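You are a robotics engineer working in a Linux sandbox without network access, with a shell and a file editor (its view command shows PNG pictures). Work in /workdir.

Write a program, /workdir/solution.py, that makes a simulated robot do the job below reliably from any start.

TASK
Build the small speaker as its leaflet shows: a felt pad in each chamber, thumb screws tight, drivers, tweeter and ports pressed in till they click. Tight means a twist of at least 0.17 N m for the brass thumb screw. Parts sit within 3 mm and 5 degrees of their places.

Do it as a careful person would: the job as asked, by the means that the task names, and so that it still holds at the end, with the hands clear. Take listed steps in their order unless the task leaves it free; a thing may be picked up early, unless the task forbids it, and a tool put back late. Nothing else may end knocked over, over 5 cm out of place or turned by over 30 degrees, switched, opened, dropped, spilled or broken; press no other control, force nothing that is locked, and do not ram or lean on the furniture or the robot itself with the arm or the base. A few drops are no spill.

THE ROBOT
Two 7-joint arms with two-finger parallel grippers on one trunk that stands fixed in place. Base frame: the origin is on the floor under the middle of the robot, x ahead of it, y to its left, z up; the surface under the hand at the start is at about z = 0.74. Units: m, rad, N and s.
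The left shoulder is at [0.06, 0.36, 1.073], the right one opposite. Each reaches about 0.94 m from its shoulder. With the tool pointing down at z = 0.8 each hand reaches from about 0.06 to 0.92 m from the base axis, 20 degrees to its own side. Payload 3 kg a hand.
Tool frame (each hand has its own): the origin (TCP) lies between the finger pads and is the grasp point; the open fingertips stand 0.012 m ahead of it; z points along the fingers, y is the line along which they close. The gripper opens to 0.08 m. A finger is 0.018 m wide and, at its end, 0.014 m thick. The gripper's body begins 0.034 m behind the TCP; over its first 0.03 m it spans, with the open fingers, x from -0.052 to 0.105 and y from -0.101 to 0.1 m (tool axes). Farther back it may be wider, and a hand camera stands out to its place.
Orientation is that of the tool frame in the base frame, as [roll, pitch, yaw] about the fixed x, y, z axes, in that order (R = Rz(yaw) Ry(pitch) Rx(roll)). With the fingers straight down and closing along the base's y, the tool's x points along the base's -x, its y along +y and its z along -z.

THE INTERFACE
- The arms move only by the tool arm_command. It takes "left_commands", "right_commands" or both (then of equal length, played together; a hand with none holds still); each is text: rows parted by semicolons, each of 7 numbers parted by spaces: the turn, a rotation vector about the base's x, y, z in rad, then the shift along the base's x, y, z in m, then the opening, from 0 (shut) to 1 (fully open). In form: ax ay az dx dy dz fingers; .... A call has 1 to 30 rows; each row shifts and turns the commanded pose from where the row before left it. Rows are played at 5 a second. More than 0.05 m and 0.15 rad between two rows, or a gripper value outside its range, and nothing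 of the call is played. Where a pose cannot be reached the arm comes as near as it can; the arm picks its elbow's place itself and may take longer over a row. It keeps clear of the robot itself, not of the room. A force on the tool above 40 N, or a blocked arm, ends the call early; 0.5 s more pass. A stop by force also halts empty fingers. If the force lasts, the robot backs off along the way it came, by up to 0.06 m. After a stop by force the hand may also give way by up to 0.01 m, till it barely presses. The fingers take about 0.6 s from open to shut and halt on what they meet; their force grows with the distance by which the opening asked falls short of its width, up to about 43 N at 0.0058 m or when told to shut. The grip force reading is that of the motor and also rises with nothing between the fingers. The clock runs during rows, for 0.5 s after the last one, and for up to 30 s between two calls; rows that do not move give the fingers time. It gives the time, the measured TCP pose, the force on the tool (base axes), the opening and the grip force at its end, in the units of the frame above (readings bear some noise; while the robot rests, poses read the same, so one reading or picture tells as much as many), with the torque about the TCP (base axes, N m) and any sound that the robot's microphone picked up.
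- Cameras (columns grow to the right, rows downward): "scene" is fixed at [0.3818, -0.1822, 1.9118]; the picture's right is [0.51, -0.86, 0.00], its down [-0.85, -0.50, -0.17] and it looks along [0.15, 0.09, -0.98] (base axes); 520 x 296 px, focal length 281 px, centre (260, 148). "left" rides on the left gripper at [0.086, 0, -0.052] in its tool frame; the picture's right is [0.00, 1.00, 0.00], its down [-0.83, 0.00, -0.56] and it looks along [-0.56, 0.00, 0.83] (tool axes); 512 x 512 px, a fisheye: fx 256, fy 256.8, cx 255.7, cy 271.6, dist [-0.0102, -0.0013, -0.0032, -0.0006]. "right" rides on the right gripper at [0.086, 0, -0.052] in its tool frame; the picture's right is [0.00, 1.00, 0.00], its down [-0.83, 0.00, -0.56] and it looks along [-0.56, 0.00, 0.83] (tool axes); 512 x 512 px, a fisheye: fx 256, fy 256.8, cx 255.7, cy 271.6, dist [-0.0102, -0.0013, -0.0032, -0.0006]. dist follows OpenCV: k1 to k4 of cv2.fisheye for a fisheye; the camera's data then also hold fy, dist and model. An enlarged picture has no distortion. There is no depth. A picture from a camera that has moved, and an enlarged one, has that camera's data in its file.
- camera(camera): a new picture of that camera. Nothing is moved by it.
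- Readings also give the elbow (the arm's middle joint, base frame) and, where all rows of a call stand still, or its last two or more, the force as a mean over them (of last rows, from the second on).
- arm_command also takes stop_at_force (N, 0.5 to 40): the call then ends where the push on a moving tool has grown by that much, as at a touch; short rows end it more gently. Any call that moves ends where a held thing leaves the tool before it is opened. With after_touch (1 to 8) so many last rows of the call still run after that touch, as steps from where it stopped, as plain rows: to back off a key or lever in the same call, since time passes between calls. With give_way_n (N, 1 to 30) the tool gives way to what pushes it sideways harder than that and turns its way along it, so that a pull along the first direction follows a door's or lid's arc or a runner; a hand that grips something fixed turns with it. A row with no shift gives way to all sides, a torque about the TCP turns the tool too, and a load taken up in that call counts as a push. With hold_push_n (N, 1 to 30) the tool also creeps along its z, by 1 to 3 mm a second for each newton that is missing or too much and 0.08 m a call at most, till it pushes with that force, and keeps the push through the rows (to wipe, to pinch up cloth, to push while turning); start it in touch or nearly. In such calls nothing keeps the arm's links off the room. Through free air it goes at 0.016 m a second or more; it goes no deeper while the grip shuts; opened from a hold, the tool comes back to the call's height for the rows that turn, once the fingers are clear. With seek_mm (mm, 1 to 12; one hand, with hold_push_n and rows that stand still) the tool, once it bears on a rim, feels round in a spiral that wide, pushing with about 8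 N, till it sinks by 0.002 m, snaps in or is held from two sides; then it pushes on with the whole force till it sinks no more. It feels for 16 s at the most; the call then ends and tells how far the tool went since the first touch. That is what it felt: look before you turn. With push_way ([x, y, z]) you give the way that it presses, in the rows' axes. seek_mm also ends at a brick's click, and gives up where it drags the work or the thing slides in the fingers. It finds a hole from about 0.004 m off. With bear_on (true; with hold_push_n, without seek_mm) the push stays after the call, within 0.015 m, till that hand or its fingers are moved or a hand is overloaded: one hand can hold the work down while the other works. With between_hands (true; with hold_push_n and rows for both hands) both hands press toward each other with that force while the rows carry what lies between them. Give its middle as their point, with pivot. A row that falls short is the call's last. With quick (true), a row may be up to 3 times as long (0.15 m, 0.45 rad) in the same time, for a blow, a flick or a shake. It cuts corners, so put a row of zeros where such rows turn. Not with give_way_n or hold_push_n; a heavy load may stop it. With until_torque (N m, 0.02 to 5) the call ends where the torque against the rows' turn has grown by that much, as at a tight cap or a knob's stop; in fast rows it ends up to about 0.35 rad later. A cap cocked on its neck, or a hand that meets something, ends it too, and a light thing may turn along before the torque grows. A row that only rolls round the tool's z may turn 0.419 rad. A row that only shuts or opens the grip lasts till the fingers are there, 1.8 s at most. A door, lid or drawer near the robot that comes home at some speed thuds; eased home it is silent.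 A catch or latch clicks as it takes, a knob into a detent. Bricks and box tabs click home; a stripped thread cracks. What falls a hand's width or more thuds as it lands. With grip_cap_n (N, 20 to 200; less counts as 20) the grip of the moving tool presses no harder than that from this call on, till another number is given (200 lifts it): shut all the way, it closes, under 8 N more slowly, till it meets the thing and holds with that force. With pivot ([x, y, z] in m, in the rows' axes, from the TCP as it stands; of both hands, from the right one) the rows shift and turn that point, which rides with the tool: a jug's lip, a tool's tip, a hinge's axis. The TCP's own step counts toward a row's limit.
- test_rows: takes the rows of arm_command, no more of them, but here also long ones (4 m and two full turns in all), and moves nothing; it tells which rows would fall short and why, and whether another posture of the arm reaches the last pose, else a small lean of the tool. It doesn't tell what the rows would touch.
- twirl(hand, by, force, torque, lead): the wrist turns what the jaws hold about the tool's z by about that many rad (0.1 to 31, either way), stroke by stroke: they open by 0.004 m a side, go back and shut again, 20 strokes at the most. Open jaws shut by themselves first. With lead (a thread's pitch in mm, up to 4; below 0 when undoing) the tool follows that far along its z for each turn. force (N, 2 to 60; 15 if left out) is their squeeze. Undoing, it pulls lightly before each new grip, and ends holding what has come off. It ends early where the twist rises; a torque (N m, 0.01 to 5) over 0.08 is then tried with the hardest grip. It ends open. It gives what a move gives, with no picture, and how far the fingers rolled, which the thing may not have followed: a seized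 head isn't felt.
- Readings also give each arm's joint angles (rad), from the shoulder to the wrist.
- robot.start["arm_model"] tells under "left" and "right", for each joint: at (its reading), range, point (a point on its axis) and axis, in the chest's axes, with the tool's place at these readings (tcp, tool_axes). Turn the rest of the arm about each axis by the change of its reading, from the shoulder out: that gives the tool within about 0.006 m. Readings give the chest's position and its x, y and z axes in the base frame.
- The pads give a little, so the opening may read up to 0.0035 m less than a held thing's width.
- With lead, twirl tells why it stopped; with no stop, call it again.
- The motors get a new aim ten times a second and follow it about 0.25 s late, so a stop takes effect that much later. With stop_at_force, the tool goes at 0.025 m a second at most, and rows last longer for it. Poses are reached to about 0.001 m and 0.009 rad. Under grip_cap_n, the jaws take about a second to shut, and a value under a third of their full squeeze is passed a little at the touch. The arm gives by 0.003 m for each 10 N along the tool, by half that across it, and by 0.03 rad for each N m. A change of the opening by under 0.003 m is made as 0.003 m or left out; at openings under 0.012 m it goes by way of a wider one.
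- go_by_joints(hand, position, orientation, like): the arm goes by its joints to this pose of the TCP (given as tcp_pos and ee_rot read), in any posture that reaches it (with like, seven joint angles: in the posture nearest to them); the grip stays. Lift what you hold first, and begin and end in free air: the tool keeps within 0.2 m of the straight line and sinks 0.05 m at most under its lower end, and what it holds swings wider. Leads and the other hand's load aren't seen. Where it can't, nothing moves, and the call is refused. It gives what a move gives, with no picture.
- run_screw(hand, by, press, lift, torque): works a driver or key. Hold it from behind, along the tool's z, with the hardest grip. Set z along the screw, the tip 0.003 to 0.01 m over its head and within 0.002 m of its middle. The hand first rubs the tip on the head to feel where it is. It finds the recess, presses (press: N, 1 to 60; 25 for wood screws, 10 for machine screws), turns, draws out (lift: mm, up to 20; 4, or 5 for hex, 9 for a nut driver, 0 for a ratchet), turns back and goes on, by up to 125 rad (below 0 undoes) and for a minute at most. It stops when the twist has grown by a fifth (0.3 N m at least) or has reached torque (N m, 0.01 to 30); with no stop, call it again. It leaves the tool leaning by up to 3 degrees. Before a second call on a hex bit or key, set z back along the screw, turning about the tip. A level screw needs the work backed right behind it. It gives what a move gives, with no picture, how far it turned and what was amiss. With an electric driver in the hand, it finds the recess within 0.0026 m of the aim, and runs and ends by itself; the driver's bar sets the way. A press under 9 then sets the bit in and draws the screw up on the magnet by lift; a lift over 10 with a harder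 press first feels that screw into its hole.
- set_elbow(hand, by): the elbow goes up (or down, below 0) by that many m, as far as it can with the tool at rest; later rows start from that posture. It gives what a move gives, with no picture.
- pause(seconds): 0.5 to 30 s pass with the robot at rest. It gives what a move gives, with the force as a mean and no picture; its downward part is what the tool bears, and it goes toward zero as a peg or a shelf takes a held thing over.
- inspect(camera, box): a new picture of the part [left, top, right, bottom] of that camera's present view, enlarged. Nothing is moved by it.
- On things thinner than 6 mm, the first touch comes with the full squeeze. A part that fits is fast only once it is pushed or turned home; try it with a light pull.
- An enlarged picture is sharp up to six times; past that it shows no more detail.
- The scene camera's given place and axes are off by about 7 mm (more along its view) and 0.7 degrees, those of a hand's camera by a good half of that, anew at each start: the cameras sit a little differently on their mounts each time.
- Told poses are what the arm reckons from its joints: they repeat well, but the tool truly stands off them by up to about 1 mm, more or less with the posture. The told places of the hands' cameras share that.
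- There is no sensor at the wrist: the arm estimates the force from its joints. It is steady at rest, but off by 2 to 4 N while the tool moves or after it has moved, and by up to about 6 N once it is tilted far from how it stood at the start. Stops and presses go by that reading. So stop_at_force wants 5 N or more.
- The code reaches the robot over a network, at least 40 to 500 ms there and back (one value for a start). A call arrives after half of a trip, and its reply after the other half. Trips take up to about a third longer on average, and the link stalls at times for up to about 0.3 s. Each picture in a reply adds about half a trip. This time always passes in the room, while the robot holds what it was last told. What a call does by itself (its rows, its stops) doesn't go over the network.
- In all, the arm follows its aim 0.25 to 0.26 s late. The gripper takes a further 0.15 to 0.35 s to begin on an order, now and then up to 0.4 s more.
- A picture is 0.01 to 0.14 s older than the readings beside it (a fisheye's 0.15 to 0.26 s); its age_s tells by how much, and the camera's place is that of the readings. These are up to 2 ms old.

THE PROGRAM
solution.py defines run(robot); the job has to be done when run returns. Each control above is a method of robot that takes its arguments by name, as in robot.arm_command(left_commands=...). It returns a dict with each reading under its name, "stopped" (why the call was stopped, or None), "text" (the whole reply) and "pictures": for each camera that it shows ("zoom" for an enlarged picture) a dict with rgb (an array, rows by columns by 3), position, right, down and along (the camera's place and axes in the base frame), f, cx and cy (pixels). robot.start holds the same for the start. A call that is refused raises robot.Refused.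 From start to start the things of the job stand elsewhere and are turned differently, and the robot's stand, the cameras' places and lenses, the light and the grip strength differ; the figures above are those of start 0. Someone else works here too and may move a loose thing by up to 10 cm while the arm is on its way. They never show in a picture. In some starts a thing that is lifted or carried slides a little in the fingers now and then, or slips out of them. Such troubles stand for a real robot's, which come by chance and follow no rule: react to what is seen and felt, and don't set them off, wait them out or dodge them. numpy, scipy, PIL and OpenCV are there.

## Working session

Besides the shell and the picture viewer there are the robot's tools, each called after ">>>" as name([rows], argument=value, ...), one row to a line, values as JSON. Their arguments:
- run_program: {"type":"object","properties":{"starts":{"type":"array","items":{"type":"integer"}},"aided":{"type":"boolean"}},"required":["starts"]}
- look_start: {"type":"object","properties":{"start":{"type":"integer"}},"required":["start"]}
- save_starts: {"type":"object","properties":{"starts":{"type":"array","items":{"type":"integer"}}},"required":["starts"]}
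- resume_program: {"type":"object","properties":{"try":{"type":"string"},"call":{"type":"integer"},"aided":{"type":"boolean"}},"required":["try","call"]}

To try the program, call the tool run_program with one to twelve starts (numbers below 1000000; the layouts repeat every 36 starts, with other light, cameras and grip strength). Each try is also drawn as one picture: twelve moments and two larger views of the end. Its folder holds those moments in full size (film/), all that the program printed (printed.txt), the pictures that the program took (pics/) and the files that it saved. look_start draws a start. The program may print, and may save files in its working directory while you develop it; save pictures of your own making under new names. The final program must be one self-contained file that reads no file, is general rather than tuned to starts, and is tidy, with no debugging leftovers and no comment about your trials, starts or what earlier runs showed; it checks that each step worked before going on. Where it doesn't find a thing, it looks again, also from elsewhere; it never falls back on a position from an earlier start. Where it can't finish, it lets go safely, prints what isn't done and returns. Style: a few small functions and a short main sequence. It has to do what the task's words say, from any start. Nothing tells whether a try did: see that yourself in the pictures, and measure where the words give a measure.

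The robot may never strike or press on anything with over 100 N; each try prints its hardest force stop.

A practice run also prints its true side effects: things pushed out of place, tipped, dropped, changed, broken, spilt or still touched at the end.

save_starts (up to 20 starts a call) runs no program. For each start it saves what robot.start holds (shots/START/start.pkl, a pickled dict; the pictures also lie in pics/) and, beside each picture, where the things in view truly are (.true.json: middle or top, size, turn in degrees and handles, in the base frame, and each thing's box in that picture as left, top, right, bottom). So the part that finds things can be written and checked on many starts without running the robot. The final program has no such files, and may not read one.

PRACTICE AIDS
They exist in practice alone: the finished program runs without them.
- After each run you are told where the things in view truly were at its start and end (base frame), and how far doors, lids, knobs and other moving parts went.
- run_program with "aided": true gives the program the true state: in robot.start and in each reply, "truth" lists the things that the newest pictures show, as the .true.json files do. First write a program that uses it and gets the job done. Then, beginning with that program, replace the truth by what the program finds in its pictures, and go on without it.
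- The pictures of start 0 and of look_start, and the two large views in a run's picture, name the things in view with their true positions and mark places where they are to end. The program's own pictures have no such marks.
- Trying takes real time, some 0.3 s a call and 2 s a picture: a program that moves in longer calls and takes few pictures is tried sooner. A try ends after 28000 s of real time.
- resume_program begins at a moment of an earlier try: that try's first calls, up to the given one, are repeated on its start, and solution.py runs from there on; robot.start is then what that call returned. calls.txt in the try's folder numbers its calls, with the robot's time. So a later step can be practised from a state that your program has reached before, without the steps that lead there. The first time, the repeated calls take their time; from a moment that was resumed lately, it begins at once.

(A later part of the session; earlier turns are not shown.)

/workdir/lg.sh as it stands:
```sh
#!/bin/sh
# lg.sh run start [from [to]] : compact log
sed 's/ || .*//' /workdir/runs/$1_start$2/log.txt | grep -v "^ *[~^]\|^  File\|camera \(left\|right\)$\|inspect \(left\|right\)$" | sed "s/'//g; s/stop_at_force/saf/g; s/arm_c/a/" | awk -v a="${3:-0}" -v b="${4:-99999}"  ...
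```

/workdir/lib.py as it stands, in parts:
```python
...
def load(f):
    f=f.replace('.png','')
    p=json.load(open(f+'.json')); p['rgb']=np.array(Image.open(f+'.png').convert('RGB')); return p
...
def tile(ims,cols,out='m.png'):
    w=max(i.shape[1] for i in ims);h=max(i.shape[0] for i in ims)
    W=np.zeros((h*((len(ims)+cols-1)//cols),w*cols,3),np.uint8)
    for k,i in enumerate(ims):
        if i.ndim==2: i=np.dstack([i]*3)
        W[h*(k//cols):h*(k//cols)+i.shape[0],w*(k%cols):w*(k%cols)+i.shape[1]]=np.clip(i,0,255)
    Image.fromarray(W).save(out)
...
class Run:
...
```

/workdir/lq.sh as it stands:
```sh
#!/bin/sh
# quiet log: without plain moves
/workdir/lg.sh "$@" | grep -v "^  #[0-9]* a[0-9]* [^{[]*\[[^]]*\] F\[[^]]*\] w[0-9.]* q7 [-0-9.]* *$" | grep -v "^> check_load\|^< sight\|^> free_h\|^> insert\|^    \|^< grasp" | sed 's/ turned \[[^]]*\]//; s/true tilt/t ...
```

>>> run_program(starts=[0,1,2,4,6,7,9,13], aided=true)

```text
start 0: the program ran to its end; ended at 900 s after 316 calls; force stops 0; side effects: none; picture: runs/021_start0/film.png
truly, at the start (base frame, m): small speaker cabinet middle [0.639, 0.006, 0.79], turned -92.0 degrees; window brace middle [0.495, 0.275, 0.787], turned -103.0 degrees; window brace middle [0.546, 0.263, 0.787], turned -103.0 degrees; felt pad middle [0.454, 0.089, 0.75], turned -33.0 degrees; felt pad middle [0.805, 0.197, 0.75], turned -65.0 degrees; felt pad middle [0.931, 0.337, 0.75], turned 17.0 degrees; small baffle middle [0.801, -0.023, 0.768], turned -87.0 degrees; brass thumb screw middle [0.47, -0.128, 0.751], turned -155.0 degrees; brass thumb screw middle [0.577, -0.214, 0.751], turned 0.0 degrees; brass thumb screw middle [0.402, -0.229, 0.751], turned -150.0 degrees; brass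 thumb screw middle [0.48, -0.33, 0.751], turned 53.0 degrees; cone driver middle [0.456, -0.022, 0.762], turned 108.0 degrees; cone driver middle [0.517, -0.417, 0.762], turned 178.0 degrees; dome tweeter middle [0.899, -0.336, 0.753], turned 17.0 degrees; port tube middle [0.586, -0.28, 0.755], turned -9.0 degrees; port tube middle [0.652, -0.261, 0.755], turned -165.0 degrees
truly, at the end (base frame, m): small speaker cabinet middle [0.638, 0.006, 0.79], turned -92.0 degrees; window brace middle [0.636, -0.032, 0.787], turned 178.0 degrees; window brace middle [0.641, 0.044, 0.787], turned 178.0 degrees; felt pad middle [0.634, 0.009, 0.759], turned -28.0 degrees; felt pad middle [0.641, 0.089, 0.759], turned -20.0 degrees; felt pad middle [0.931, 0.337, 0.75], turned 17.0 degrees; small baffle middle [0.801, -0.023, 0.768], turned -87.0 degrees; brass thumb screw middle [0.47, -0.128, 0.751], turned -155.0 degrees; brass thumb screw middle [0.577, -0.214, 0.751], turned 0.0 degrees; brass thumb screw middle [0.402, -0.229, 0.751], turned -150.0 degrees; brass thumb screw middle [0.48, -0.33, 0.751], turned 53.0 degrees; cone driver middle [0.456, -0.022, 0.762], turned 108.0 degrees; cone driver middle [0.517, -0.417, 0.762], turned 178.0 degrees; dome tweeter middle [0.899, -0.336, 0.753], turned 17.0 degrees; port tube middle [0.586, -0.28, 0.755], turned -9.0 degrees; port tube middle [0.652, -0.261, 0.755], turned -165.0 degrees
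Trying again, as no hand gets to a place to look from.
Trying again, as no hand gets to a place to look from.
Trying again, as no hand gets to a place to look from.
Trying again, as no hand gets to a place to look from.
Trying again, as no hand gets to a place to look from.
Trying again, as no hand gets to a place to look from.
Trying again, as no hand gets to a place to look from.
ABORT

start 1: the program ran to its end; ended at 605 s after 219 calls; force stops 1, the hardest at 40 N; side effects: none; picture: runs/021_start1/film.png
truly, at the start (base frame, m): small speaker cabinet middle [0.553, 0.112, 0.79], turned -162.0 degrees; window brace middle [0.606, 0.349, 0.787], turned -97.0 degrees; window brace middle [0.657, 0.343, 0.787], turned -97.0 degrees; felt pad middle [0.759, 0.305, 0.75], turned -159.0 degrees; felt pad middle [0.853, 0.384, 0.75], turned -62.0 degrees; felt pad middle [0.866, 0.266, 0.75], turned -42.0 degrees; small baffle middle [0.848, 0.047, 0.768], turned -88.0 degrees; brass thumb screw middle [0.748, -0.105, 0.751], turned 123.0 degrees; brass thumb screw middle [0.439, -0.343, 0.751], turned -126.0 degrees; brass thumb screw middle [0.658, -0.139, 0.751], turned -169.0 degrees; brass thumb screw middle [0.657, -0.051, 0.751], turned -39.0 degrees; cone driver middle [0.468, -0.085, 0.762], turned 80.0 degrees; cone driver middle [0.578, -0.165, 0.762], turned -33.0 degrees; dome tweeter middle [0.776, -0.441, 0.753], turned -174.0 degrees; port tube middle [0.877, -0.416, 0.755], turned -70.0 degrees; port tube middle [0.544, -0.303, 0.755], turned 97.0 degrees
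truly, at the end (base frame, m): small speaker cabinet middle [0.553, 0.112, 0.79], turned -162.0 degrees; window brace middle [0.517, 0.1, 0.787], turned 108.0 degrees; window brace middle [0.589, 0.122, 0.787], turned 108.0 degrees; felt pad middle [0.549, 0.114, 0.759], turned 164.0 degrees; felt pad middle [0.473, 0.084, 0.759], turned 104.0 degrees; felt pad middle [0.634, 0.135, 0.759], turned -22.0 degrees; small baffle middle [0.848, 0.047, 0.768], turned -88.0 degrees; brass thumb screw middle [0.748, -0.105, 0.751], turned 123.0 degrees; brass thumb screw middle [0.439, -0.343, 0.751], turned -126.0 degrees; brass thumb screw middle [0.658, -0.139, 0.751], turned -169.0 degrees; brass thumb screw middle [0.657, -0.051, 0.751], turned -39.0 degrees; cone driver middle [0.468, -0.085, 0.762], turned 80.0 degrees; cone driver middle [0.578, -0.165, 0.762], turned -33.0 degrees; dome tweeter middle [0.776, -0.441, 0.753], turned -174.0 degrees; port tube middle [0.877, -0.416, 0.755], turned -70.0 degrees; port tube middle [0.544, -0.303, 0.755], turned 97.0 degrees
Trying again, as no hand gets to the baffle.
Trying again, as no hand gets to the baffle.
Trying again, as no hand gets to the baffle.
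Trying again, as no hand gets to the baffle.
Trying again, as no hand gets to the baffle.
Trying again, as no hand gets to the baffle.
Trying again, as no hand gets to the baffle.
ABORT

start 2: the program ran to its end; ended at 457 s after 151 calls; force stops 0; side effects: none; picture: runs/021_start2/film.png
truly, at the start (base frame, m): small speaker cabinet middle [0.439, 0.057, 0.79], turned 161.0 degrees; window brace middle [0.511, 0.323, 0.787], turned -80.0 degrees; window brace middle [0.563, 0.332, 0.787], turned -80.0 degrees; felt pad middle [0.655, 0.337, 0.75], turned -59.0 degrees; felt pad middle [0.748, 0.347, 0.75], turned -146.0 degrees; felt pad middle [0.767, 0.251, 0.75], turned -90.0 degrees; small baffle middle [0.705, 0.047, 0.768], turned -85.0 degrees; brass thumb screw middle [0.54, -0.135, 0.751], turned 96.0 degrees; brass thumb screw middle [0.543, -0.303, 0.751], turned -6.0 degrees; brass thumb screw middle [0.732, -0.402, 0.751], turned 70.0 degrees; brass thumb screw middle [0.601, -0.402, 0.751], turned 133.0 degrees; cone driver middle [0.416, -0.174, 0.762], turned -165.0 degrees; cone driver middle [0.45, -0.326, 0.762], turned -110.0 degrees; dome tweeter middle [0.608, -0.253, 0.753], turned 39.0 degrees; port tube middle [0.831, -0.243, 0.755], turned 4.0 degrees; port tube middle [0.506, -0.248, 0.755], turned -167.0 degrees
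truly, at the end (base frame, m): small speaker cabinet middle [0.438, 0.057, 0.79], turned 161.0 degrees; window brace middle [0.471, 0.044, 0.8], turned -12.0 degrees; window brace middle [0.402, 0.07, 0.787], turned -109.0 degrees; felt pad middle [0.655, 0.337, 0.75], turned -59.0 degrees; felt pad middle [0.748, 0.347, 0.75], turned -146.0 degrees; felt pad middle [0.767, 0.251, 0.75], turned -90.0 degrees; small baffle middle [0.705, 0.047, 0.768], turned -85.0 degrees; brass thumb screw middle [0.54, -0.135, 0.751], turned 96.0 degrees; brass thumb screw middle [0.543, -0.303, 0.751], turned -6.0 degrees; brass thumb screw middle [0.732, -0.402, 0.751], turned 70.0 degrees; brass thumb screw middle [0.601, -0.402, 0.751], turned 133.0 degrees; cone driver middle [0.416, -0.174, 0.762], turned -165.0 degrees; cone driver middle [0.45, -0.326, 0.762], turned -110.0 degrees; dome tweeter middle [0.608, -0.253, 0.753], turned 39.0 degrees; port tube middle [0.831, -0.243, 0.755], turned 4.0 degrees; port tube middle [0.506, -0.248, 0.755], turned -167.0 degrees
Trying again, as the brace slipped out.
Trying again, as the brace is not in its seat.
Trying again, as the brace is no longer there.
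Trying again, as the brace is not in its seat.
Trying again, as the grip on the brace failed.
Trying again, as no hand gets to the brace.
Trying again, as no hand gets to the brace.
ABORT

start 4: the program ran to its end; ended at 535 s after 203 calls; force stops 0; side effects: none; picture: runs/021_start4/film.png
truly, at the start (base frame, m): small speaker cabinet middle [0.596, 0.073, 0.79], turned -89.0 degrees; window brace middle [0.502, 0.322, 0.787], turned -86.0 degrees; window brace middle [0.554, 0.326, 0.787], turned -86.0 degrees; felt pad middle [0.408, 0.002, 0.75], turned 175.0 degrees; felt pad middle [0.895, 0.315, 0.75], turned -74.0 degrees; felt pad middle [0.747, 0.312, 0.75], turned -124.0 degrees; small baffle middle [0.75, 0.04, 0.768], turned -90.0 degrees; brass thumb screw middle [0.556, -0.269, 0.751], turned -6.0 degrees; brass thumb screw middle [0.636, -0.238, 0.751], turned 172.0 degrees; brass thumb screw middle [0.321, -0.253, 0.751], turned -67.0 degrees; brass thumb screw middle [0.708, -0.146, 0.751], turned -27.0 degrees; cone driver middle [0.473, -0.21, 0.762], turned -144.0 degrees; cone driver middle [0.702, -0.454, 0.762], turned -9.0 degrees; dome tweeter middle [0.567, -0.163, 0.753], turned -3.0 degrees; port tube middle [0.463, -0.372, 0.755], turned -130.0 degrees; port tube middle [0.797, -0.171, 0.755], turned 81.0 degrees
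truly, at the end (base frame, m): small speaker cabinet middle [0.594, 0.075, 0.79], turned -89.0 degrees; window brace middle [0.596, 0.037, 0.787], turned 1.0 degrees; window brace middle [0.594, 0.113, 0.787], turned 2.0 degrees; felt pad middle [0.592, 0.075, 0.759], turned 173.0 degrees; felt pad middle [0.895, 0.315, 0.75], turned -74.0 degrees; felt pad middle [0.589, 0.158, 0.759], turned -71.0 degrees; small baffle middle [0.75, 0.04, 0.768], turned -90.0 degrees; brass thumb screw middle [0.556, -0.269, 0.751], turned -6.0 degrees; brass thumb screw middle [0.636, -0.238, 0.751], turned 172.0 degrees; brass thumb screw middle [0.321, -0.253, 0.751], turned -67.0 degrees; cone driver middle [0.473, -0.21, 0.762], turned -144.0 degrees; cone driver middle [0.702, -0.454, 0.762], turned -9.0 degrees; dome tweeter middle [0.567, -0.163, 0.753], turned -3.0 degrees; port tube middle [0.463, -0.372, 0.755], turned -130.0 degrees; port tube middle [0.797, -0.171, 0.755], turned 81.0 degrees; speaker leaflet middle [0.934, 0.04, 0.873], turned -90.0 degrees
Trying again, as the felt pad is not in its chamber.
Trying again, as the grip on the felt pad failed.
Trying again, as no hand gets to the felt pad.
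Trying again, as no hand gets to the felt pad.
Trying again, as no hand gets to the felt pad.
Trying again, as no hand gets to the felt pad.
Trying again, as no hand gets to the felt pad.
Trying again, as no hand gets to the felt pad.
Trying again, as no hand gets to the felt pad.
ABORT

start 6: the program ran to its end; ended at 3609 s after 1265 calls; force stops 3, the hardest at 43 N; side effects: cs port1 is still touched; picture: runs/021_start6/film.png
truly, at the start (base frame, m): small speaker cabinet middle [0.449, 0.057, 0.79], turned 134.0 degrees; window brace middle [0.535, 0.327, 0.787], turned -77.0 degrees; window brace middle [0.586, 0.339, 0.787], turned -77.0 degrees; felt pad middle [0.869, 0.345, 0.75], turned -161.0 degrees; felt pad middle [0.763, 0.433, 0.75], turned 65.0 degrees; felt pad middle [0.725, 0.308, 0.75], turned 119.0 degrees; small baffle middle [0.75, 0.04, 0.768], turned -90.0 degrees; brass thumb screw middle [0.65, -0.053, 0.751], turned 156.0 degrees; brass thumb screw middle [0.643, -0.156, 0.751], turned 53.0 degrees; brass thumb screw middle [0.475, -0.188, 0.751], turned -13.0 degrees; brass thumb screw middle [0.719, -0.445, 0.751], turned 15.0 degrees; cone driver middle [0.553, -0.212, 0.762], turned 104.0 degrees; cone driver middle [0.442, -0.326, 0.762], turned 110.0 degrees; dome tweeter middle [0.545, -0.425, 0.753], turned 99.0 degrees; port tube middle [0.848, -0.231, 0.755], turned -2.0 degrees; port tube middle [0.544, -0.332, 0.755], turned -103.0 degrees
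truly, at the end (base frame, m): small speaker cabinet middle [0.442, 0.051, 0.79], turned 132.0 degrees; small baffle middle [0.442, 0.05, 0.834], turned -47.0 degrees; brass thumb screw middle [0.383, 0.175, 0.839], turned 172.0 degrees; brass thumb screw middle [0.323, 0.12, 0.839], turned -90.0 degrees; brass thumb screw middle [0.5, -0.074, 0.839], turned 72.0 degrees; brass thumb screw middle [0.56, -0.018, 0.839], turned -170.0 degrees; cone driver middle [0.492, -0.004, 0.827], turned 73.0 degrees; cone driver middle [0.392, 0.105, 0.827], turned -71.0 degrees; dome tweeter middle [0.442, 0.05, 0.836], turned 126.0 degrees; port tube middle [0.528, -0.043, 0.824], turned 179.0 degrees; port tube middle [0.618, 0.183, 0.858], turned -72.0 degrees; brace rack middle [0.56, 0.333, 0.753], turned -77.0 degrees; baffle rest middle [0.75, 0.04, 0.751], turned -90.0 degrees; speaker leaflet middle [0.934, 0.04, 0.873], turned -90.0 degrees; ceramic resistor middle [0.615, 0.49, 0.749], turned -89.0 degrees; film capacitor middle [0.53, 0.49, 0.756], turned -97.0 degrees
Trying again, as the felt pad slipped out.
Trying again, as the felt pad slipped out.
Trying again, as the thumb screw does not go into its seat.
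Trying again, as the thumb screw slipped out.
Trying again, as the right arm refused: it found no way there; nothing moved.
Trying again, as the driver has shifted in the fingers.
Trying again, as the tweeter is not in its seat.
Trying again, as the grip on the port failed.
Trying again, as the grip on the port failed.
Trying again, as the grip on the port failed.
Trying again, as the port does not go into its seat.
Trying again, as the grip on the port failed.
Trying again, as the grip on the port failed.
Trying again, as the grip on the port failed.
Trying again, as the grip on the port failed.
Trying again, as the grip on the port failed.
Trying again, as the grip on the port failed.
Trying again, as the grip on the port failed.
Trying again, as the grip on the port failed.
ABORT

start 7: the program ran to its end; ended at 618 s after 221 calls; force stops 0; side effects: none; picture: runs/021_start7/film.png
truly, at the start (base frame, m): small speaker cabinet middle [0.434, 0.112, 0.79], turned -174.0 degrees; window brace middle [0.565, 0.359, 0.787], turned -112.0 degrees; window brace middle [0.613, 0.34, 0.787], turned -112.0 degrees; felt pad middle [0.894, 0.338, 0.75], turned -61.0 degrees; felt pad middle [0.433, 0.402, 0.75], turned 92.0 degrees; felt pad middle [0.739, 0.317, 0.75], turned -11.0 degrees; small baffle middle [0.75, 0.04, 0.768], turned -90.0 degrees; brass thumb screw middle [0.607, -0.33, 0.751], turned -2.0 degrees; brass thumb screw middle [0.739, -0.225, 0.764], turned -1.0 degrees; brass thumb screw middle [0.635, -0.209, 0.751], turned -111.0 degrees; brass thumb screw middle [0.789, -0.389, 0.751], turned -56.0 degrees; cone driver middle [0.441, -0.169, 0.762], turned 129.0 degrees; cone driver middle [0.825, -0.3, 0.762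], turned -9.0 degrees; dome tweeter middle [0.629, -0.058, 0.753], turned 10.0 degrees; port tube middle [0.455, -0.024, 0.755], turned -174.0 degrees; port tube middle [0.539, -0.271, 0.755], turned 86.0 degrees
truly, at the end (base frame, m): small speaker cabinet middle [0.434, 0.113, 0.79], turned -174.0 degrees; window brace middle [0.396, 0.109, 0.787], turned 96.0 degrees; window brace middle [0.473, 0.118, 0.787], turned 96.0 degrees; felt pad middle [0.973, 0.298, 0.75], turned -64.0 degrees; felt pad middle [0.52, 0.123, 0.759], turned 45.0 degrees; felt pad middle [0.436, 0.114, 0.759], turned -63.0 degrees; small baffle middle [0.75, 0.04, 0.768], turned -90.0 degrees; brass thumb screw middle [0.607, -0.33, 0.751], turned -2.0 degrees; brass thumb screw middle [0.739, -0.225, 0.764], turned -1.0 degrees; brass thumb screw middle [0.635, -0.209, 0.751], turned -111.0 degrees; brass thumb screw middle [0.789, -0.389, 0.751], turned -56.0 degrees; cone driver middle [0.441, -0.169, 0.762], turned 129.0 degrees; cone driver middle [0.825, -0.3, 0.762], turned -9.0 degrees; dome tweeter middle [0.629, -0.058, 0.753], turned 10.0 degrees; port tube middle [0.455, -0.024, 0.755], turned -174.0 degrees; port tube middle [0.539, -0.271, 0.755], turned 86.0 degrees
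Trying again, as the left arm fell short.
Trying again, as no hand gets to the felt pad.
Trying again, as no hand gets to a place to look from.
Trying again, as no hand gets to a place to look from.
Trying again, as no hand gets to a place to look from.
Trying again, as no hand gets to a place to look from.
Trying again, as no hand gets to a place to look from.
ABORT

start 9: the program ran to its end; ended at 754 s after 267 calls; force stops 0; side effects: none; picture: runs/021_start9/film.png
truly, at the start (base frame, m): small speaker cabinet middle [0.541, 0.081, 0.79], turned -35.0 degrees; window brace middle [0.608, 0.315, 0.787], turned -91.0 degrees; window brace middle [0.66, 0.315, 0.787], turned -91.0 degrees; felt pad middle [0.77, 0.361, 0.75], turned 62.0 degrees; felt pad middle [0.439, 0.337, 0.75], turned 35.0 degrees; felt pad middle [0.913, 0.358, 0.75], turned 45.0 degrees; small baffle middle [0.802, 0.069, 0.768], turned -92.0 degrees; brass thumb screw middle [0.891, -0.369, 0.751], turned -58.0 degrees; brass thumb screw middle [0.83, -0.123, 0.751], turned 77.0 degrees; brass thumb screw middle [0.648, -0.286, 0.751], turned 75.0 degrees; brass thumb screw middle [0.647, -0.349, 0.751], turned 1.0 degrees; cone driver middle [0.645, -0.13, 0.762], turned -111.0 degrees; cone driver middle [0.887, -0.246, 0.762], turned -21.0 degrees; dome tweeter middle [0.514, -0.4, 0.753], turned 49.0 degrees; port tube middle [0.469, -0.211, 0.755], turned -121.0 degrees; port tube middle [0.57, -0.252, 0.755], turned 35.0 degrees
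truly, at the end (base frame, m): small speaker cabinet middle [0.541, 0.08, 0.79], turned -35.0 degrees; window brace middle [0.511, 0.103, 0.787], turned -125.0 degrees; window brace middle [0.573, 0.059, 0.787], turned -125.0 degrees; felt pad middle [0.611, 0.034, 0.779], turned 58.0 degrees; felt pad middle [0.539, 0.08, 0.759], turned 88.0 degrees; small baffle middle [0.802, 0.069, 0.768], turned -92.0 degrees; brass thumb screw middle [0.648, -0.286, 0.751], turned 75.0 degrees; brass thumb screw middle [0.647, -0.349, 0.751], turned 1.0 degrees; cone driver middle [0.645, -0.13, 0.762], turned -111.0 degrees; cone driver middle [0.887, -0.246, 0.762], turned -21.0 degrees; dome tweeter middle [0.514, -0.4, 0.753], turned 49.0 degrees; port tube middle [0.469, -0.211, 0.755], turned -121.0 degrees; port tube middle [0.57, -0.252, 0.755], turned 35.0 degrees
Not finished, as no loose felt pad was found. Still to fit: 1 x felt pad, 1 x baffle, 4 x thumb screw, 2 x driver, 1 x tweeter, 2 x port.

start 13: the program ran to its end; ended at 3120 s after 986 calls; force stops 0; side effects: cs port0 on the floor; cs port1 is still touched; picture: runs/021_start13/film.png
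truly, at the start (base frame, m): small speaker cabinet middle [0.58, -0.01, 0.79], turned -90.0 degrees; window brace middle [0.508, 0.287, 0.787], turned -96.0 degrees; window brace middle [0.56, 0.281, 0.787], turned -96.0 degrees; felt pad middle [0.849, 0.359, 0.75], turned -121.0 degrees; felt pad middle [0.426, 0.085, 0.75], turned 115.0 degrees; felt pad middle [0.742, 0.214, 0.75], turned 101.0 degrees; small baffle middle [0.754, -0.009, 0.768], turned -91.0 degrees; brass thumb screw middle [0.685, -0.46, 0.751], turned 29.0 degrees; brass thumb screw middle [0.637, -0.23, 0.751], turned 48.0 degrees; brass thumb screw middle [0.846, -0.396, 0.751], turned -5.0 degrees; brass thumb screw middle [0.374, -0.053, 0.751], turned 107.0 degrees; cone driver middle [0.554, -0.31, 0.762], turned -70.0 degrees; cone driver middle [0.395, -0.283, 0.762], turned 40.0 degrees; dome tweeter middle [0.444, -0.394, 0.753], turned 9.0 degrees; port tube middle [0.86, -0.273, 0.755], turned 38.0 degrees; port tube middle [0.759, -0.203, 0.755], turned 155.0 degrees
truly, at the end (base frame, m): small speaker cabinet middle [0.576, -0.011, 0.79], turned -89.0 degrees; small baffle middle [0.577, -0.01, 0.834], turned 91.0 degrees; brass thumb screw middle [0.619, -0.141, 0.839], turned -42.0 degrees; brass thumb screw middle [0.537, -0.142, 0.839], turned -172.0 degrees; brass thumb screw middle [0.616, 0.121, 0.839], turned 139.0 degrees; brass thumb screw middle [0.534, 0.12, 0.839], turned -163.0 degrees; cone driver middle [0.575, 0.064, 0.827], turned 20.0 degrees; cone driver middle [0.578, -0.084, 0.827], turned 40.0 degrees; dome tweeter middle [0.577, -0.01, 0.836], turned -48.0 degrees; port tube middle [0.076, -0.516, 0.015], turned 59.0 degrees; port tube middle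 [0.42, 0.0, 0.859], turned -41.0 degrees; brace rack middle [0.535, 0.284, 0.753], turned -96.0 degrees; baffle rest middle [0.754, -0.01, 0.751], turned -91.0 degrees; fittings block middle [0.72, -0.31, 0.752], turned -90.0 degrees
Trying again, as the felt pad does not go into its seat.
Trying again, as the felt pad does not go into its seat.
Trying again, as the right arm refused: it found no way there; nothing moved.
Trying again, as the thumb screw slipped out.
Trying again, as the thumb screw slipped out.
Trying again, as the thumb screw slipped out.
Trying again, as the grip on the port failed.
Trying again, as the grip on the port failed.
Trying again, as the port has shifted in the fingers.
Trying again, as the grip on the port failed.
Trying again, as the grip on the port failed.
Trying again, as the grip on the port failed.
Trying again, as the grip on the port failed.
ABORT
```

```bash
cd /workdir; n=$(grep -m1 "===== port" runs/021_start13/log.txt | awk '{print $NF}'); W=240 ./lq.sh 021 13 $n | head -90
```

```text
  #697 a10 t2407.7 R p[0.5772,-0.0116,0.8608] F[-7.4,-5.6,22.1] w0.0287 q7 1.616 {hold_push_n: 22} [heard: snap]
< finished 0s True
> fetch ===== port (2 to go) after call 697
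< search 7s port 0.75 [ 0.781 -0.215  0.758] t83 | 0.75 [0.619 0.517 0.74 ] t180 | 0.69 [ 0.872 -0.295  0.758] t83 | 0.60 [0.848 0.334 0.758] t83 | 0.33 [ 0.752 -0.009  0.777] t0 | 0.31 [ 0.752 -0.006  0.763] t180
< search 1s port 0.91 [ 0.78  -0.218  0.758] t83 | 0.82 [ 0.871 -0.295  0.758] t83 | 0.10 [ 0.58  -0.14   0.854] t0 | -0.10 [ 0.622 -0.152  0.857] t83
< locate 10s [ 0.7797 -0.2178  0.7578] yaw -1.3 tilt 83 [err [-0.9 -1.5 -0.3] tt 83 yaw -157.0]
< plan 0s right final False w 0 lean 0 cam -150
  fit pick port merit 0.78 moved [1.3 2.  0. ] [err [-0.5 -1.5 -0.3] tt 83 yaw -157.0]
  #708 a10 t2439.2 R p[0.7581,-0.2068,0.7572] F[1.0,-0.6,1.4] w0.0709 q7 -0.307 {saf: 8} 
> lay_down 
  #712 a9 t2450.3 R p[0.4199,-0.2808,0.7572] F[-1.0,1.6,0.8] w0.0568 q7 -0.997 {saf: 6} [stopped in row 9 (right hand): TOUCH]
< search 1s port 0.89 [ 0.443 -0.273  0.758] t83 | 0.38 [ 0.577 -0.137  0.838] t15 | 0.17 [ 0.561 -0.105  0.857] t83
< locate 2s [ 0.4425 -0.2733  0.7578] yaw 77.9 tilt 83 [err [-1.1 -0.8 -0.3] tt 83 yaw -78.0]
< plan 0s right final False w 0.024 lean 10 cam -153 meet [0.42  0.12  0.877] giver lean 45 cam -90 taker lean 45 cam 111
  fit pick port merit 0.90 moved [1.2 1.3 0. ] [err [ 0.4 -0.  -0.3] tt 83 yaw -78.0]
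  #723 a10 t2475.6 R p[0.4141,-0.2867,0.7588] F[-1.8,0.5,2.0] w0.0439 q7 1.185 {saf: 8} 
> hand_over 
  fit check_load port merit 0.77 moved [ -3.8 -36.7  -1.4] [err [ -3.6 -26.   -8. ] tt 45 yaw -52.0]
  fit check_load port merit 0.79 moved [ -4.1 -31.2   1.1] [err [ -4.  -30.9  -6.9] tt 45 yaw -52.0]
  fit check_load port merit 0.80 moved [ -4.  -38.1   2.2] [err [ -3.9 -30.8  -6.8] tt 45 yaw -52.0]
< check_load 0s True held [-0.0058  0.003  -0.0199] z [-0.882  0.001 -0.47 ] [err [ -3.6 -26.   -8. ] tt 45 yaw -52.0]
  #731 a9 t2493.9 L p[0.4167,0.089,0.8977] F[0.9,2.1,8.0] w0.0545 q7 -1.278 {saf: 8} [stopped in row 4 (left hand): TOUCH (hand on the other arm)]
!! grasp: the grip on the port failed
> lay_down 
  #738 go_by t2515.1 R p[0.4207,-0.033,0.888] F[0.3,0.5,2.1] w0.0231 q7 -0.335  
  #739 go_by t2516.8 R p[0.4205,-0.0332,0.8889] F[-0.1,-0.3,0.7] w0.0231 q7 -0.836  
  #740 go_by t2518.8 R p[0.4212,-0.0335,0.8881] F[-1.2,1.1,0.4] w0.0231 q7 -1.225  
  #741 go_by t2520.9 R p[0.4208,-0.0337,0.8888] F[-0.8,-0.3,0.5] w0.0231 q7 -1.265  
  #743 a9 t2527.1 R p[0.4186,-0.2798,0.7714] F[-0.1,0.9,2.2] w0.0231 q7 0.304 {saf: 6} [stopped in row 3 (right hand): TOUCH]
> fetch ===== port (2 to go) after call 745
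< search 1s port 0.45 [ 0.583 -0.138  0.836] t32 | 0.38 [0.577 0.115 0.839] t0 | 0.19 [0.568 0.075 0.853] t71 | 0.15 [0.582 0.115 0.829] t116 | 0.15 [ 0.566 -0.081  0.857] t83 | -0.16 [ 0.568 -0.108  0.857] t83
< search 1s port 0.65 [0.619 0.514 0.74 ] t180 | 0.46 [0.713 0.513 0.739] t153 | -0.68 [0.617 0.411 0.727] t90 | -1.10 [0.699 0.439 0.706] t169
< locate 5s [0.6191 0.5143 0.74  ] yaw 180.0 tilt 180 [err [206.1 787.3  10.5] tt 83 yaw -148.0]
< plan 0s left final False w 0.024 lean 0 cam -180 meet [0.42  0.02  0.916] giver lean 90 cam -180 taker lean 90 cam 180
  fit pick port merit 0.73 moved [1.1 0.4 0. ] [err [207.3 787.7  10.5] tt 83 yaw -148.0]
  #763 a10 t2575.8 L p[0.6213,0.5149,0.7789] F[1.2,-0.2,5.7] w0.0442 q7 -0.276 {saf: 8} 
!! grasp: the grip on the port failed
> fetch ===== port (2 to go) after call 766
< search 1s port 0.54 [0.619 0.514 0.74 ] t180 | 0.47 [0.712 0.514 0.739] t155 | -0.61 [0.619 0.412 0.729] t89 | -1.01 [0.699 0.44  0.706] t169
< search 1s port 0.88 [ 0.872 -0.295  0.758] t83 | 0.03 [ 0.778 -0.278  0.782] t83 | -0.26 [ 0.74  -0.278  0.778] t0
< locate 4s [ 0.8725 -0.2954  0.7578] yaw -45.3 tilt 83 [err [ 0.2 -0.2 -0.3] tt 83 yaw 38.0]
< plan 0s right final False w 0 lean 30 cam -120
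  fit pick port merit 0.60 moved [-7.9 -3.8  0. ] [err [-4.2 -2.5 -0.3] tt 83 yaw 38.0]
  #785 a10 t2631.6 R p[0.8558,-0.2757,0.7638] F[-1.4,-0.7,2.5] w0.0709 q7 -1.337 {saf: 8} 
> lay_down 
  #788 a22 t2636.9 R p[0.7922,-0.2766,0.8243] F[1.7,2.6,2.5] w0.0149 q7 -1.21  [stopped in row 5 (right hand): the held thing left the tool]
!! lay_down: the port has shifted in the fingers
> lay_down 
!! lay_down: the port slipped out
> fetch ===== port (2 to go) after call 790
  #794 go_by t2650.7 R p[0.4489,-0.2515,0.9378] F[-0.7,-1.8,2.8] w0.0 q7 0.073  
  #795 go_by t2652.5 R p[0.4492,-0.252,0.9376] F[0.4,-0.6,2.0] w0.0 q7 0.236  
< search 1s port 0.85 [ 0.431 -0.289  0.758] t83 | 0.27 [ 0.577 -0.138  0.838] t25 | 0.03 [ 0.556 -0.144  0.865] t18 | -0.04 [ 0.561 -0.101  0.857] t83
< locate 2s [ 0.4313 -0.289   0.7578] yaw -5.0 tilt 83 [err [-0.8 -0.4 -0.3] tt 83 yaw -153.0]
< plan 1s right final False w 0.024 lean 9 cam 136 meet [0.42  0.02  0.877] giver lean 45 cam -90 taker lean 45 cam 90
  fit pick port merit 0.89 moved [ 1.7 -0.5  0. ] [err [ 0.7 -1.1 -0.3] tt 83 yaw -153.0]
  #803 a10 t2670.5 R p[0.4082,-0.2673,0.7587] F[-0.7,-0.3,1.2] w0.0432 q7 1.812 {saf: 8} 
> hand_over 
  #807 go_by t2679.4 R p[0.4156,-0.1049,0.8673] F[-0.9,-0.9,2.5] w0.0228 q7 -0.208  
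  #808 go_by t2680.6 R p[0.4155,-0.1045,0.8673] F[-0.8,-0.1,4.3] w0.0228 q7 -0.365  
  #809 go_by t2683.0 R p[0.4155,-0.104,0.8668] F[2.2,-0.3,0.8] w0.0228 q7 -1.255  
  #810 go_by t2685.6 R p[0.4157,-0.104,0.8669] F[0.3,-0.3,1.2] w0.0228 q7 -1.312  
  fit check_load port merit 0.76 moved [ -3.6 -35.3  -2.9] [err [ -4.3 -33.7   0.7] tt 74 yaw -48.0]
  fit check_load port merit 0.76 moved [ -3.5 -31.3   1.6] [err [ -4.1 -32.8   0.4] tt 74 yaw -48.0]
  fit check_load port merit 0.76 moved [  0.4 -66.5 -24.1] [err [ -0.2 -59.5 -16.9] tt 74 yaw -48.0]
< check_load 0s True held [-0.0062  0.0036 -0.0182] z [-0.957  0.004 -0.291] [err [ -4.3 -33.7   0.7] tt 74 yaw -48.0]
  #816 a8 t2701.5 L p[0.416,-0.0082,0.8896] F[2.3,-3.1,4.6] w0.0541 q7 -1.733 {saf: 8} [stopped in row 4 (left hand): TOUCH (hand on the other arm)]
!! grasp: the grip on the port failed
> lay_down 
  #825 a9 t2723.6 R p[0.4206,-0.2804,0.7738] F[-1.1,0.5,0.9] w0.0228 q7 -0.014 {saf: 6} [stopped in row 2 (right hand): TOUCH]
> fetch ===== port (2 to go) after call 827
< search 2s port 0.36 [ 0.579 -0.137  0.839] t1 | 0.22 [ 0.564 -0.087  0.857] t83 | 0.22 [0.572 0.116 0.838] t7 | 0.02 [0.562 0.062 0.857] t83 | -0.10 [ 0.574 -0.114  0.857] t83 | -0.10 [0.562 0.039 0.84 ] t180
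< search 0s port 
> survey 
< search 9s port 0.76 [ 0.787 -0.256  0.758] t83 | 0.73 [ 0.429 -0.284  0.758] t83 | 0.62 [0.619 0.516 0.74 ] t180 | 0.51 [ 0.577 -0.138  0.839] t1 | 0.49 [0.575 0.115 0.839] t0 | -0.01 [ 0.571 -0.137  0.827] t122
< search 1s port 0.88 [ 0.786 -0.257  0.758] t83
< locate 16s [ 0.7865 -0.2567  0.7578] yaw -89.3 tilt 83 [err [-0.6 -1.1  0.7] tt 83 yaw -152.0]
< plan 0s right final False w 0 lean 0 cam -165
  fit pick port merit 0.70 moved [1.4 0.9 0. ] [err [ 0.5 -0.4  0.7] tt 83 yaw -152.0]
  #867 a10 t2833.5 R p[0.7791,-0.2308,0.7586] F[-0.1,0.9,2.4] w0.0657 q7 -0.237 {saf: 8} 
> lay_down 
  #872 a11 t2843.5 R p[0.4213,-0.2802,0.7838] F[-1.7,0.6,3.9] w0.0508 q7 -0.087 {saf: 6} [stopped in row 2 (right hand): TOUCH]
< search 1s port 0.76 [ 0.428 -0.284  0.758] t83 | 0.33 [ 0.58  -0.137  0.834] t41 | -0.01 [ 0.566 -0.1    0.857] t83 | -0.15 [0.521 0.001 0.854] t0 | -0.15 [0.559 0.034 0.857] t83 | -0.17 [ 0.518 -0.01   0.857] t83
< search 1s port 0.80 [ 0.429 -0.284  0.758] t83 | 0.37 [ 0.576 -0.136  0.842] t18 | 0.23 [ 0.582 -0.137  0.827] t118 | 0.07 [ 0.589 -0.108  0.857] t83 | -0.16 [0.557 0.033 0.857] t83 | -0.18 [ 0.52  -0.     0.854] t0
< locate 4s [ 0.4292 -0.2836  0.7578] yaw -39.1 tilt 83 [err [ 1.9 -0.5  0.7] tt 83 yaw -95.0]
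< plan 0s right final False w 0.024 lean 9 cam -178 meet [0.42  0.02  0.877] giver lean 45 cam -90 taker lean 45 cam 90
  fit pick port merit 0.72 moved [-1.2 -0.1  0. ] [err [ 0.7 -1.2  0.7] tt 83 yaw -95.0]
  #890 a10 t2878.2 R p[0.3961,-0.286,0.7587] F[-1.4,-0.5,1.0] w0.0436 q7 1.353 {saf: 8} 
!! grasp: the grip on the port failed
> fetch ===== port (2 to go) after call 893
```

```bash
cd /workdir && cat > t40.py <<'E'
from lib import *
import sys
r=Run(int(sys.argv[1]),int(sys.argv[2])); ims=[]
for a in sys.argv[3:]:
    n=min(k for k in r.files if k>=int(a)); p=load(r.files[n][0]); im=cv2.resize(p['rgb'],(400,400),interpolation=cv2.INTER_AREA)
    cv2.putText(im,str(n),(5,20),0,0.7,(255,0,0),2); ims.append(im)
tile(ims,min(len(ims),4))
E
python3 t40.py 21 13 724 811 754 757 759 779 782 886
```

```text
(no output)
```

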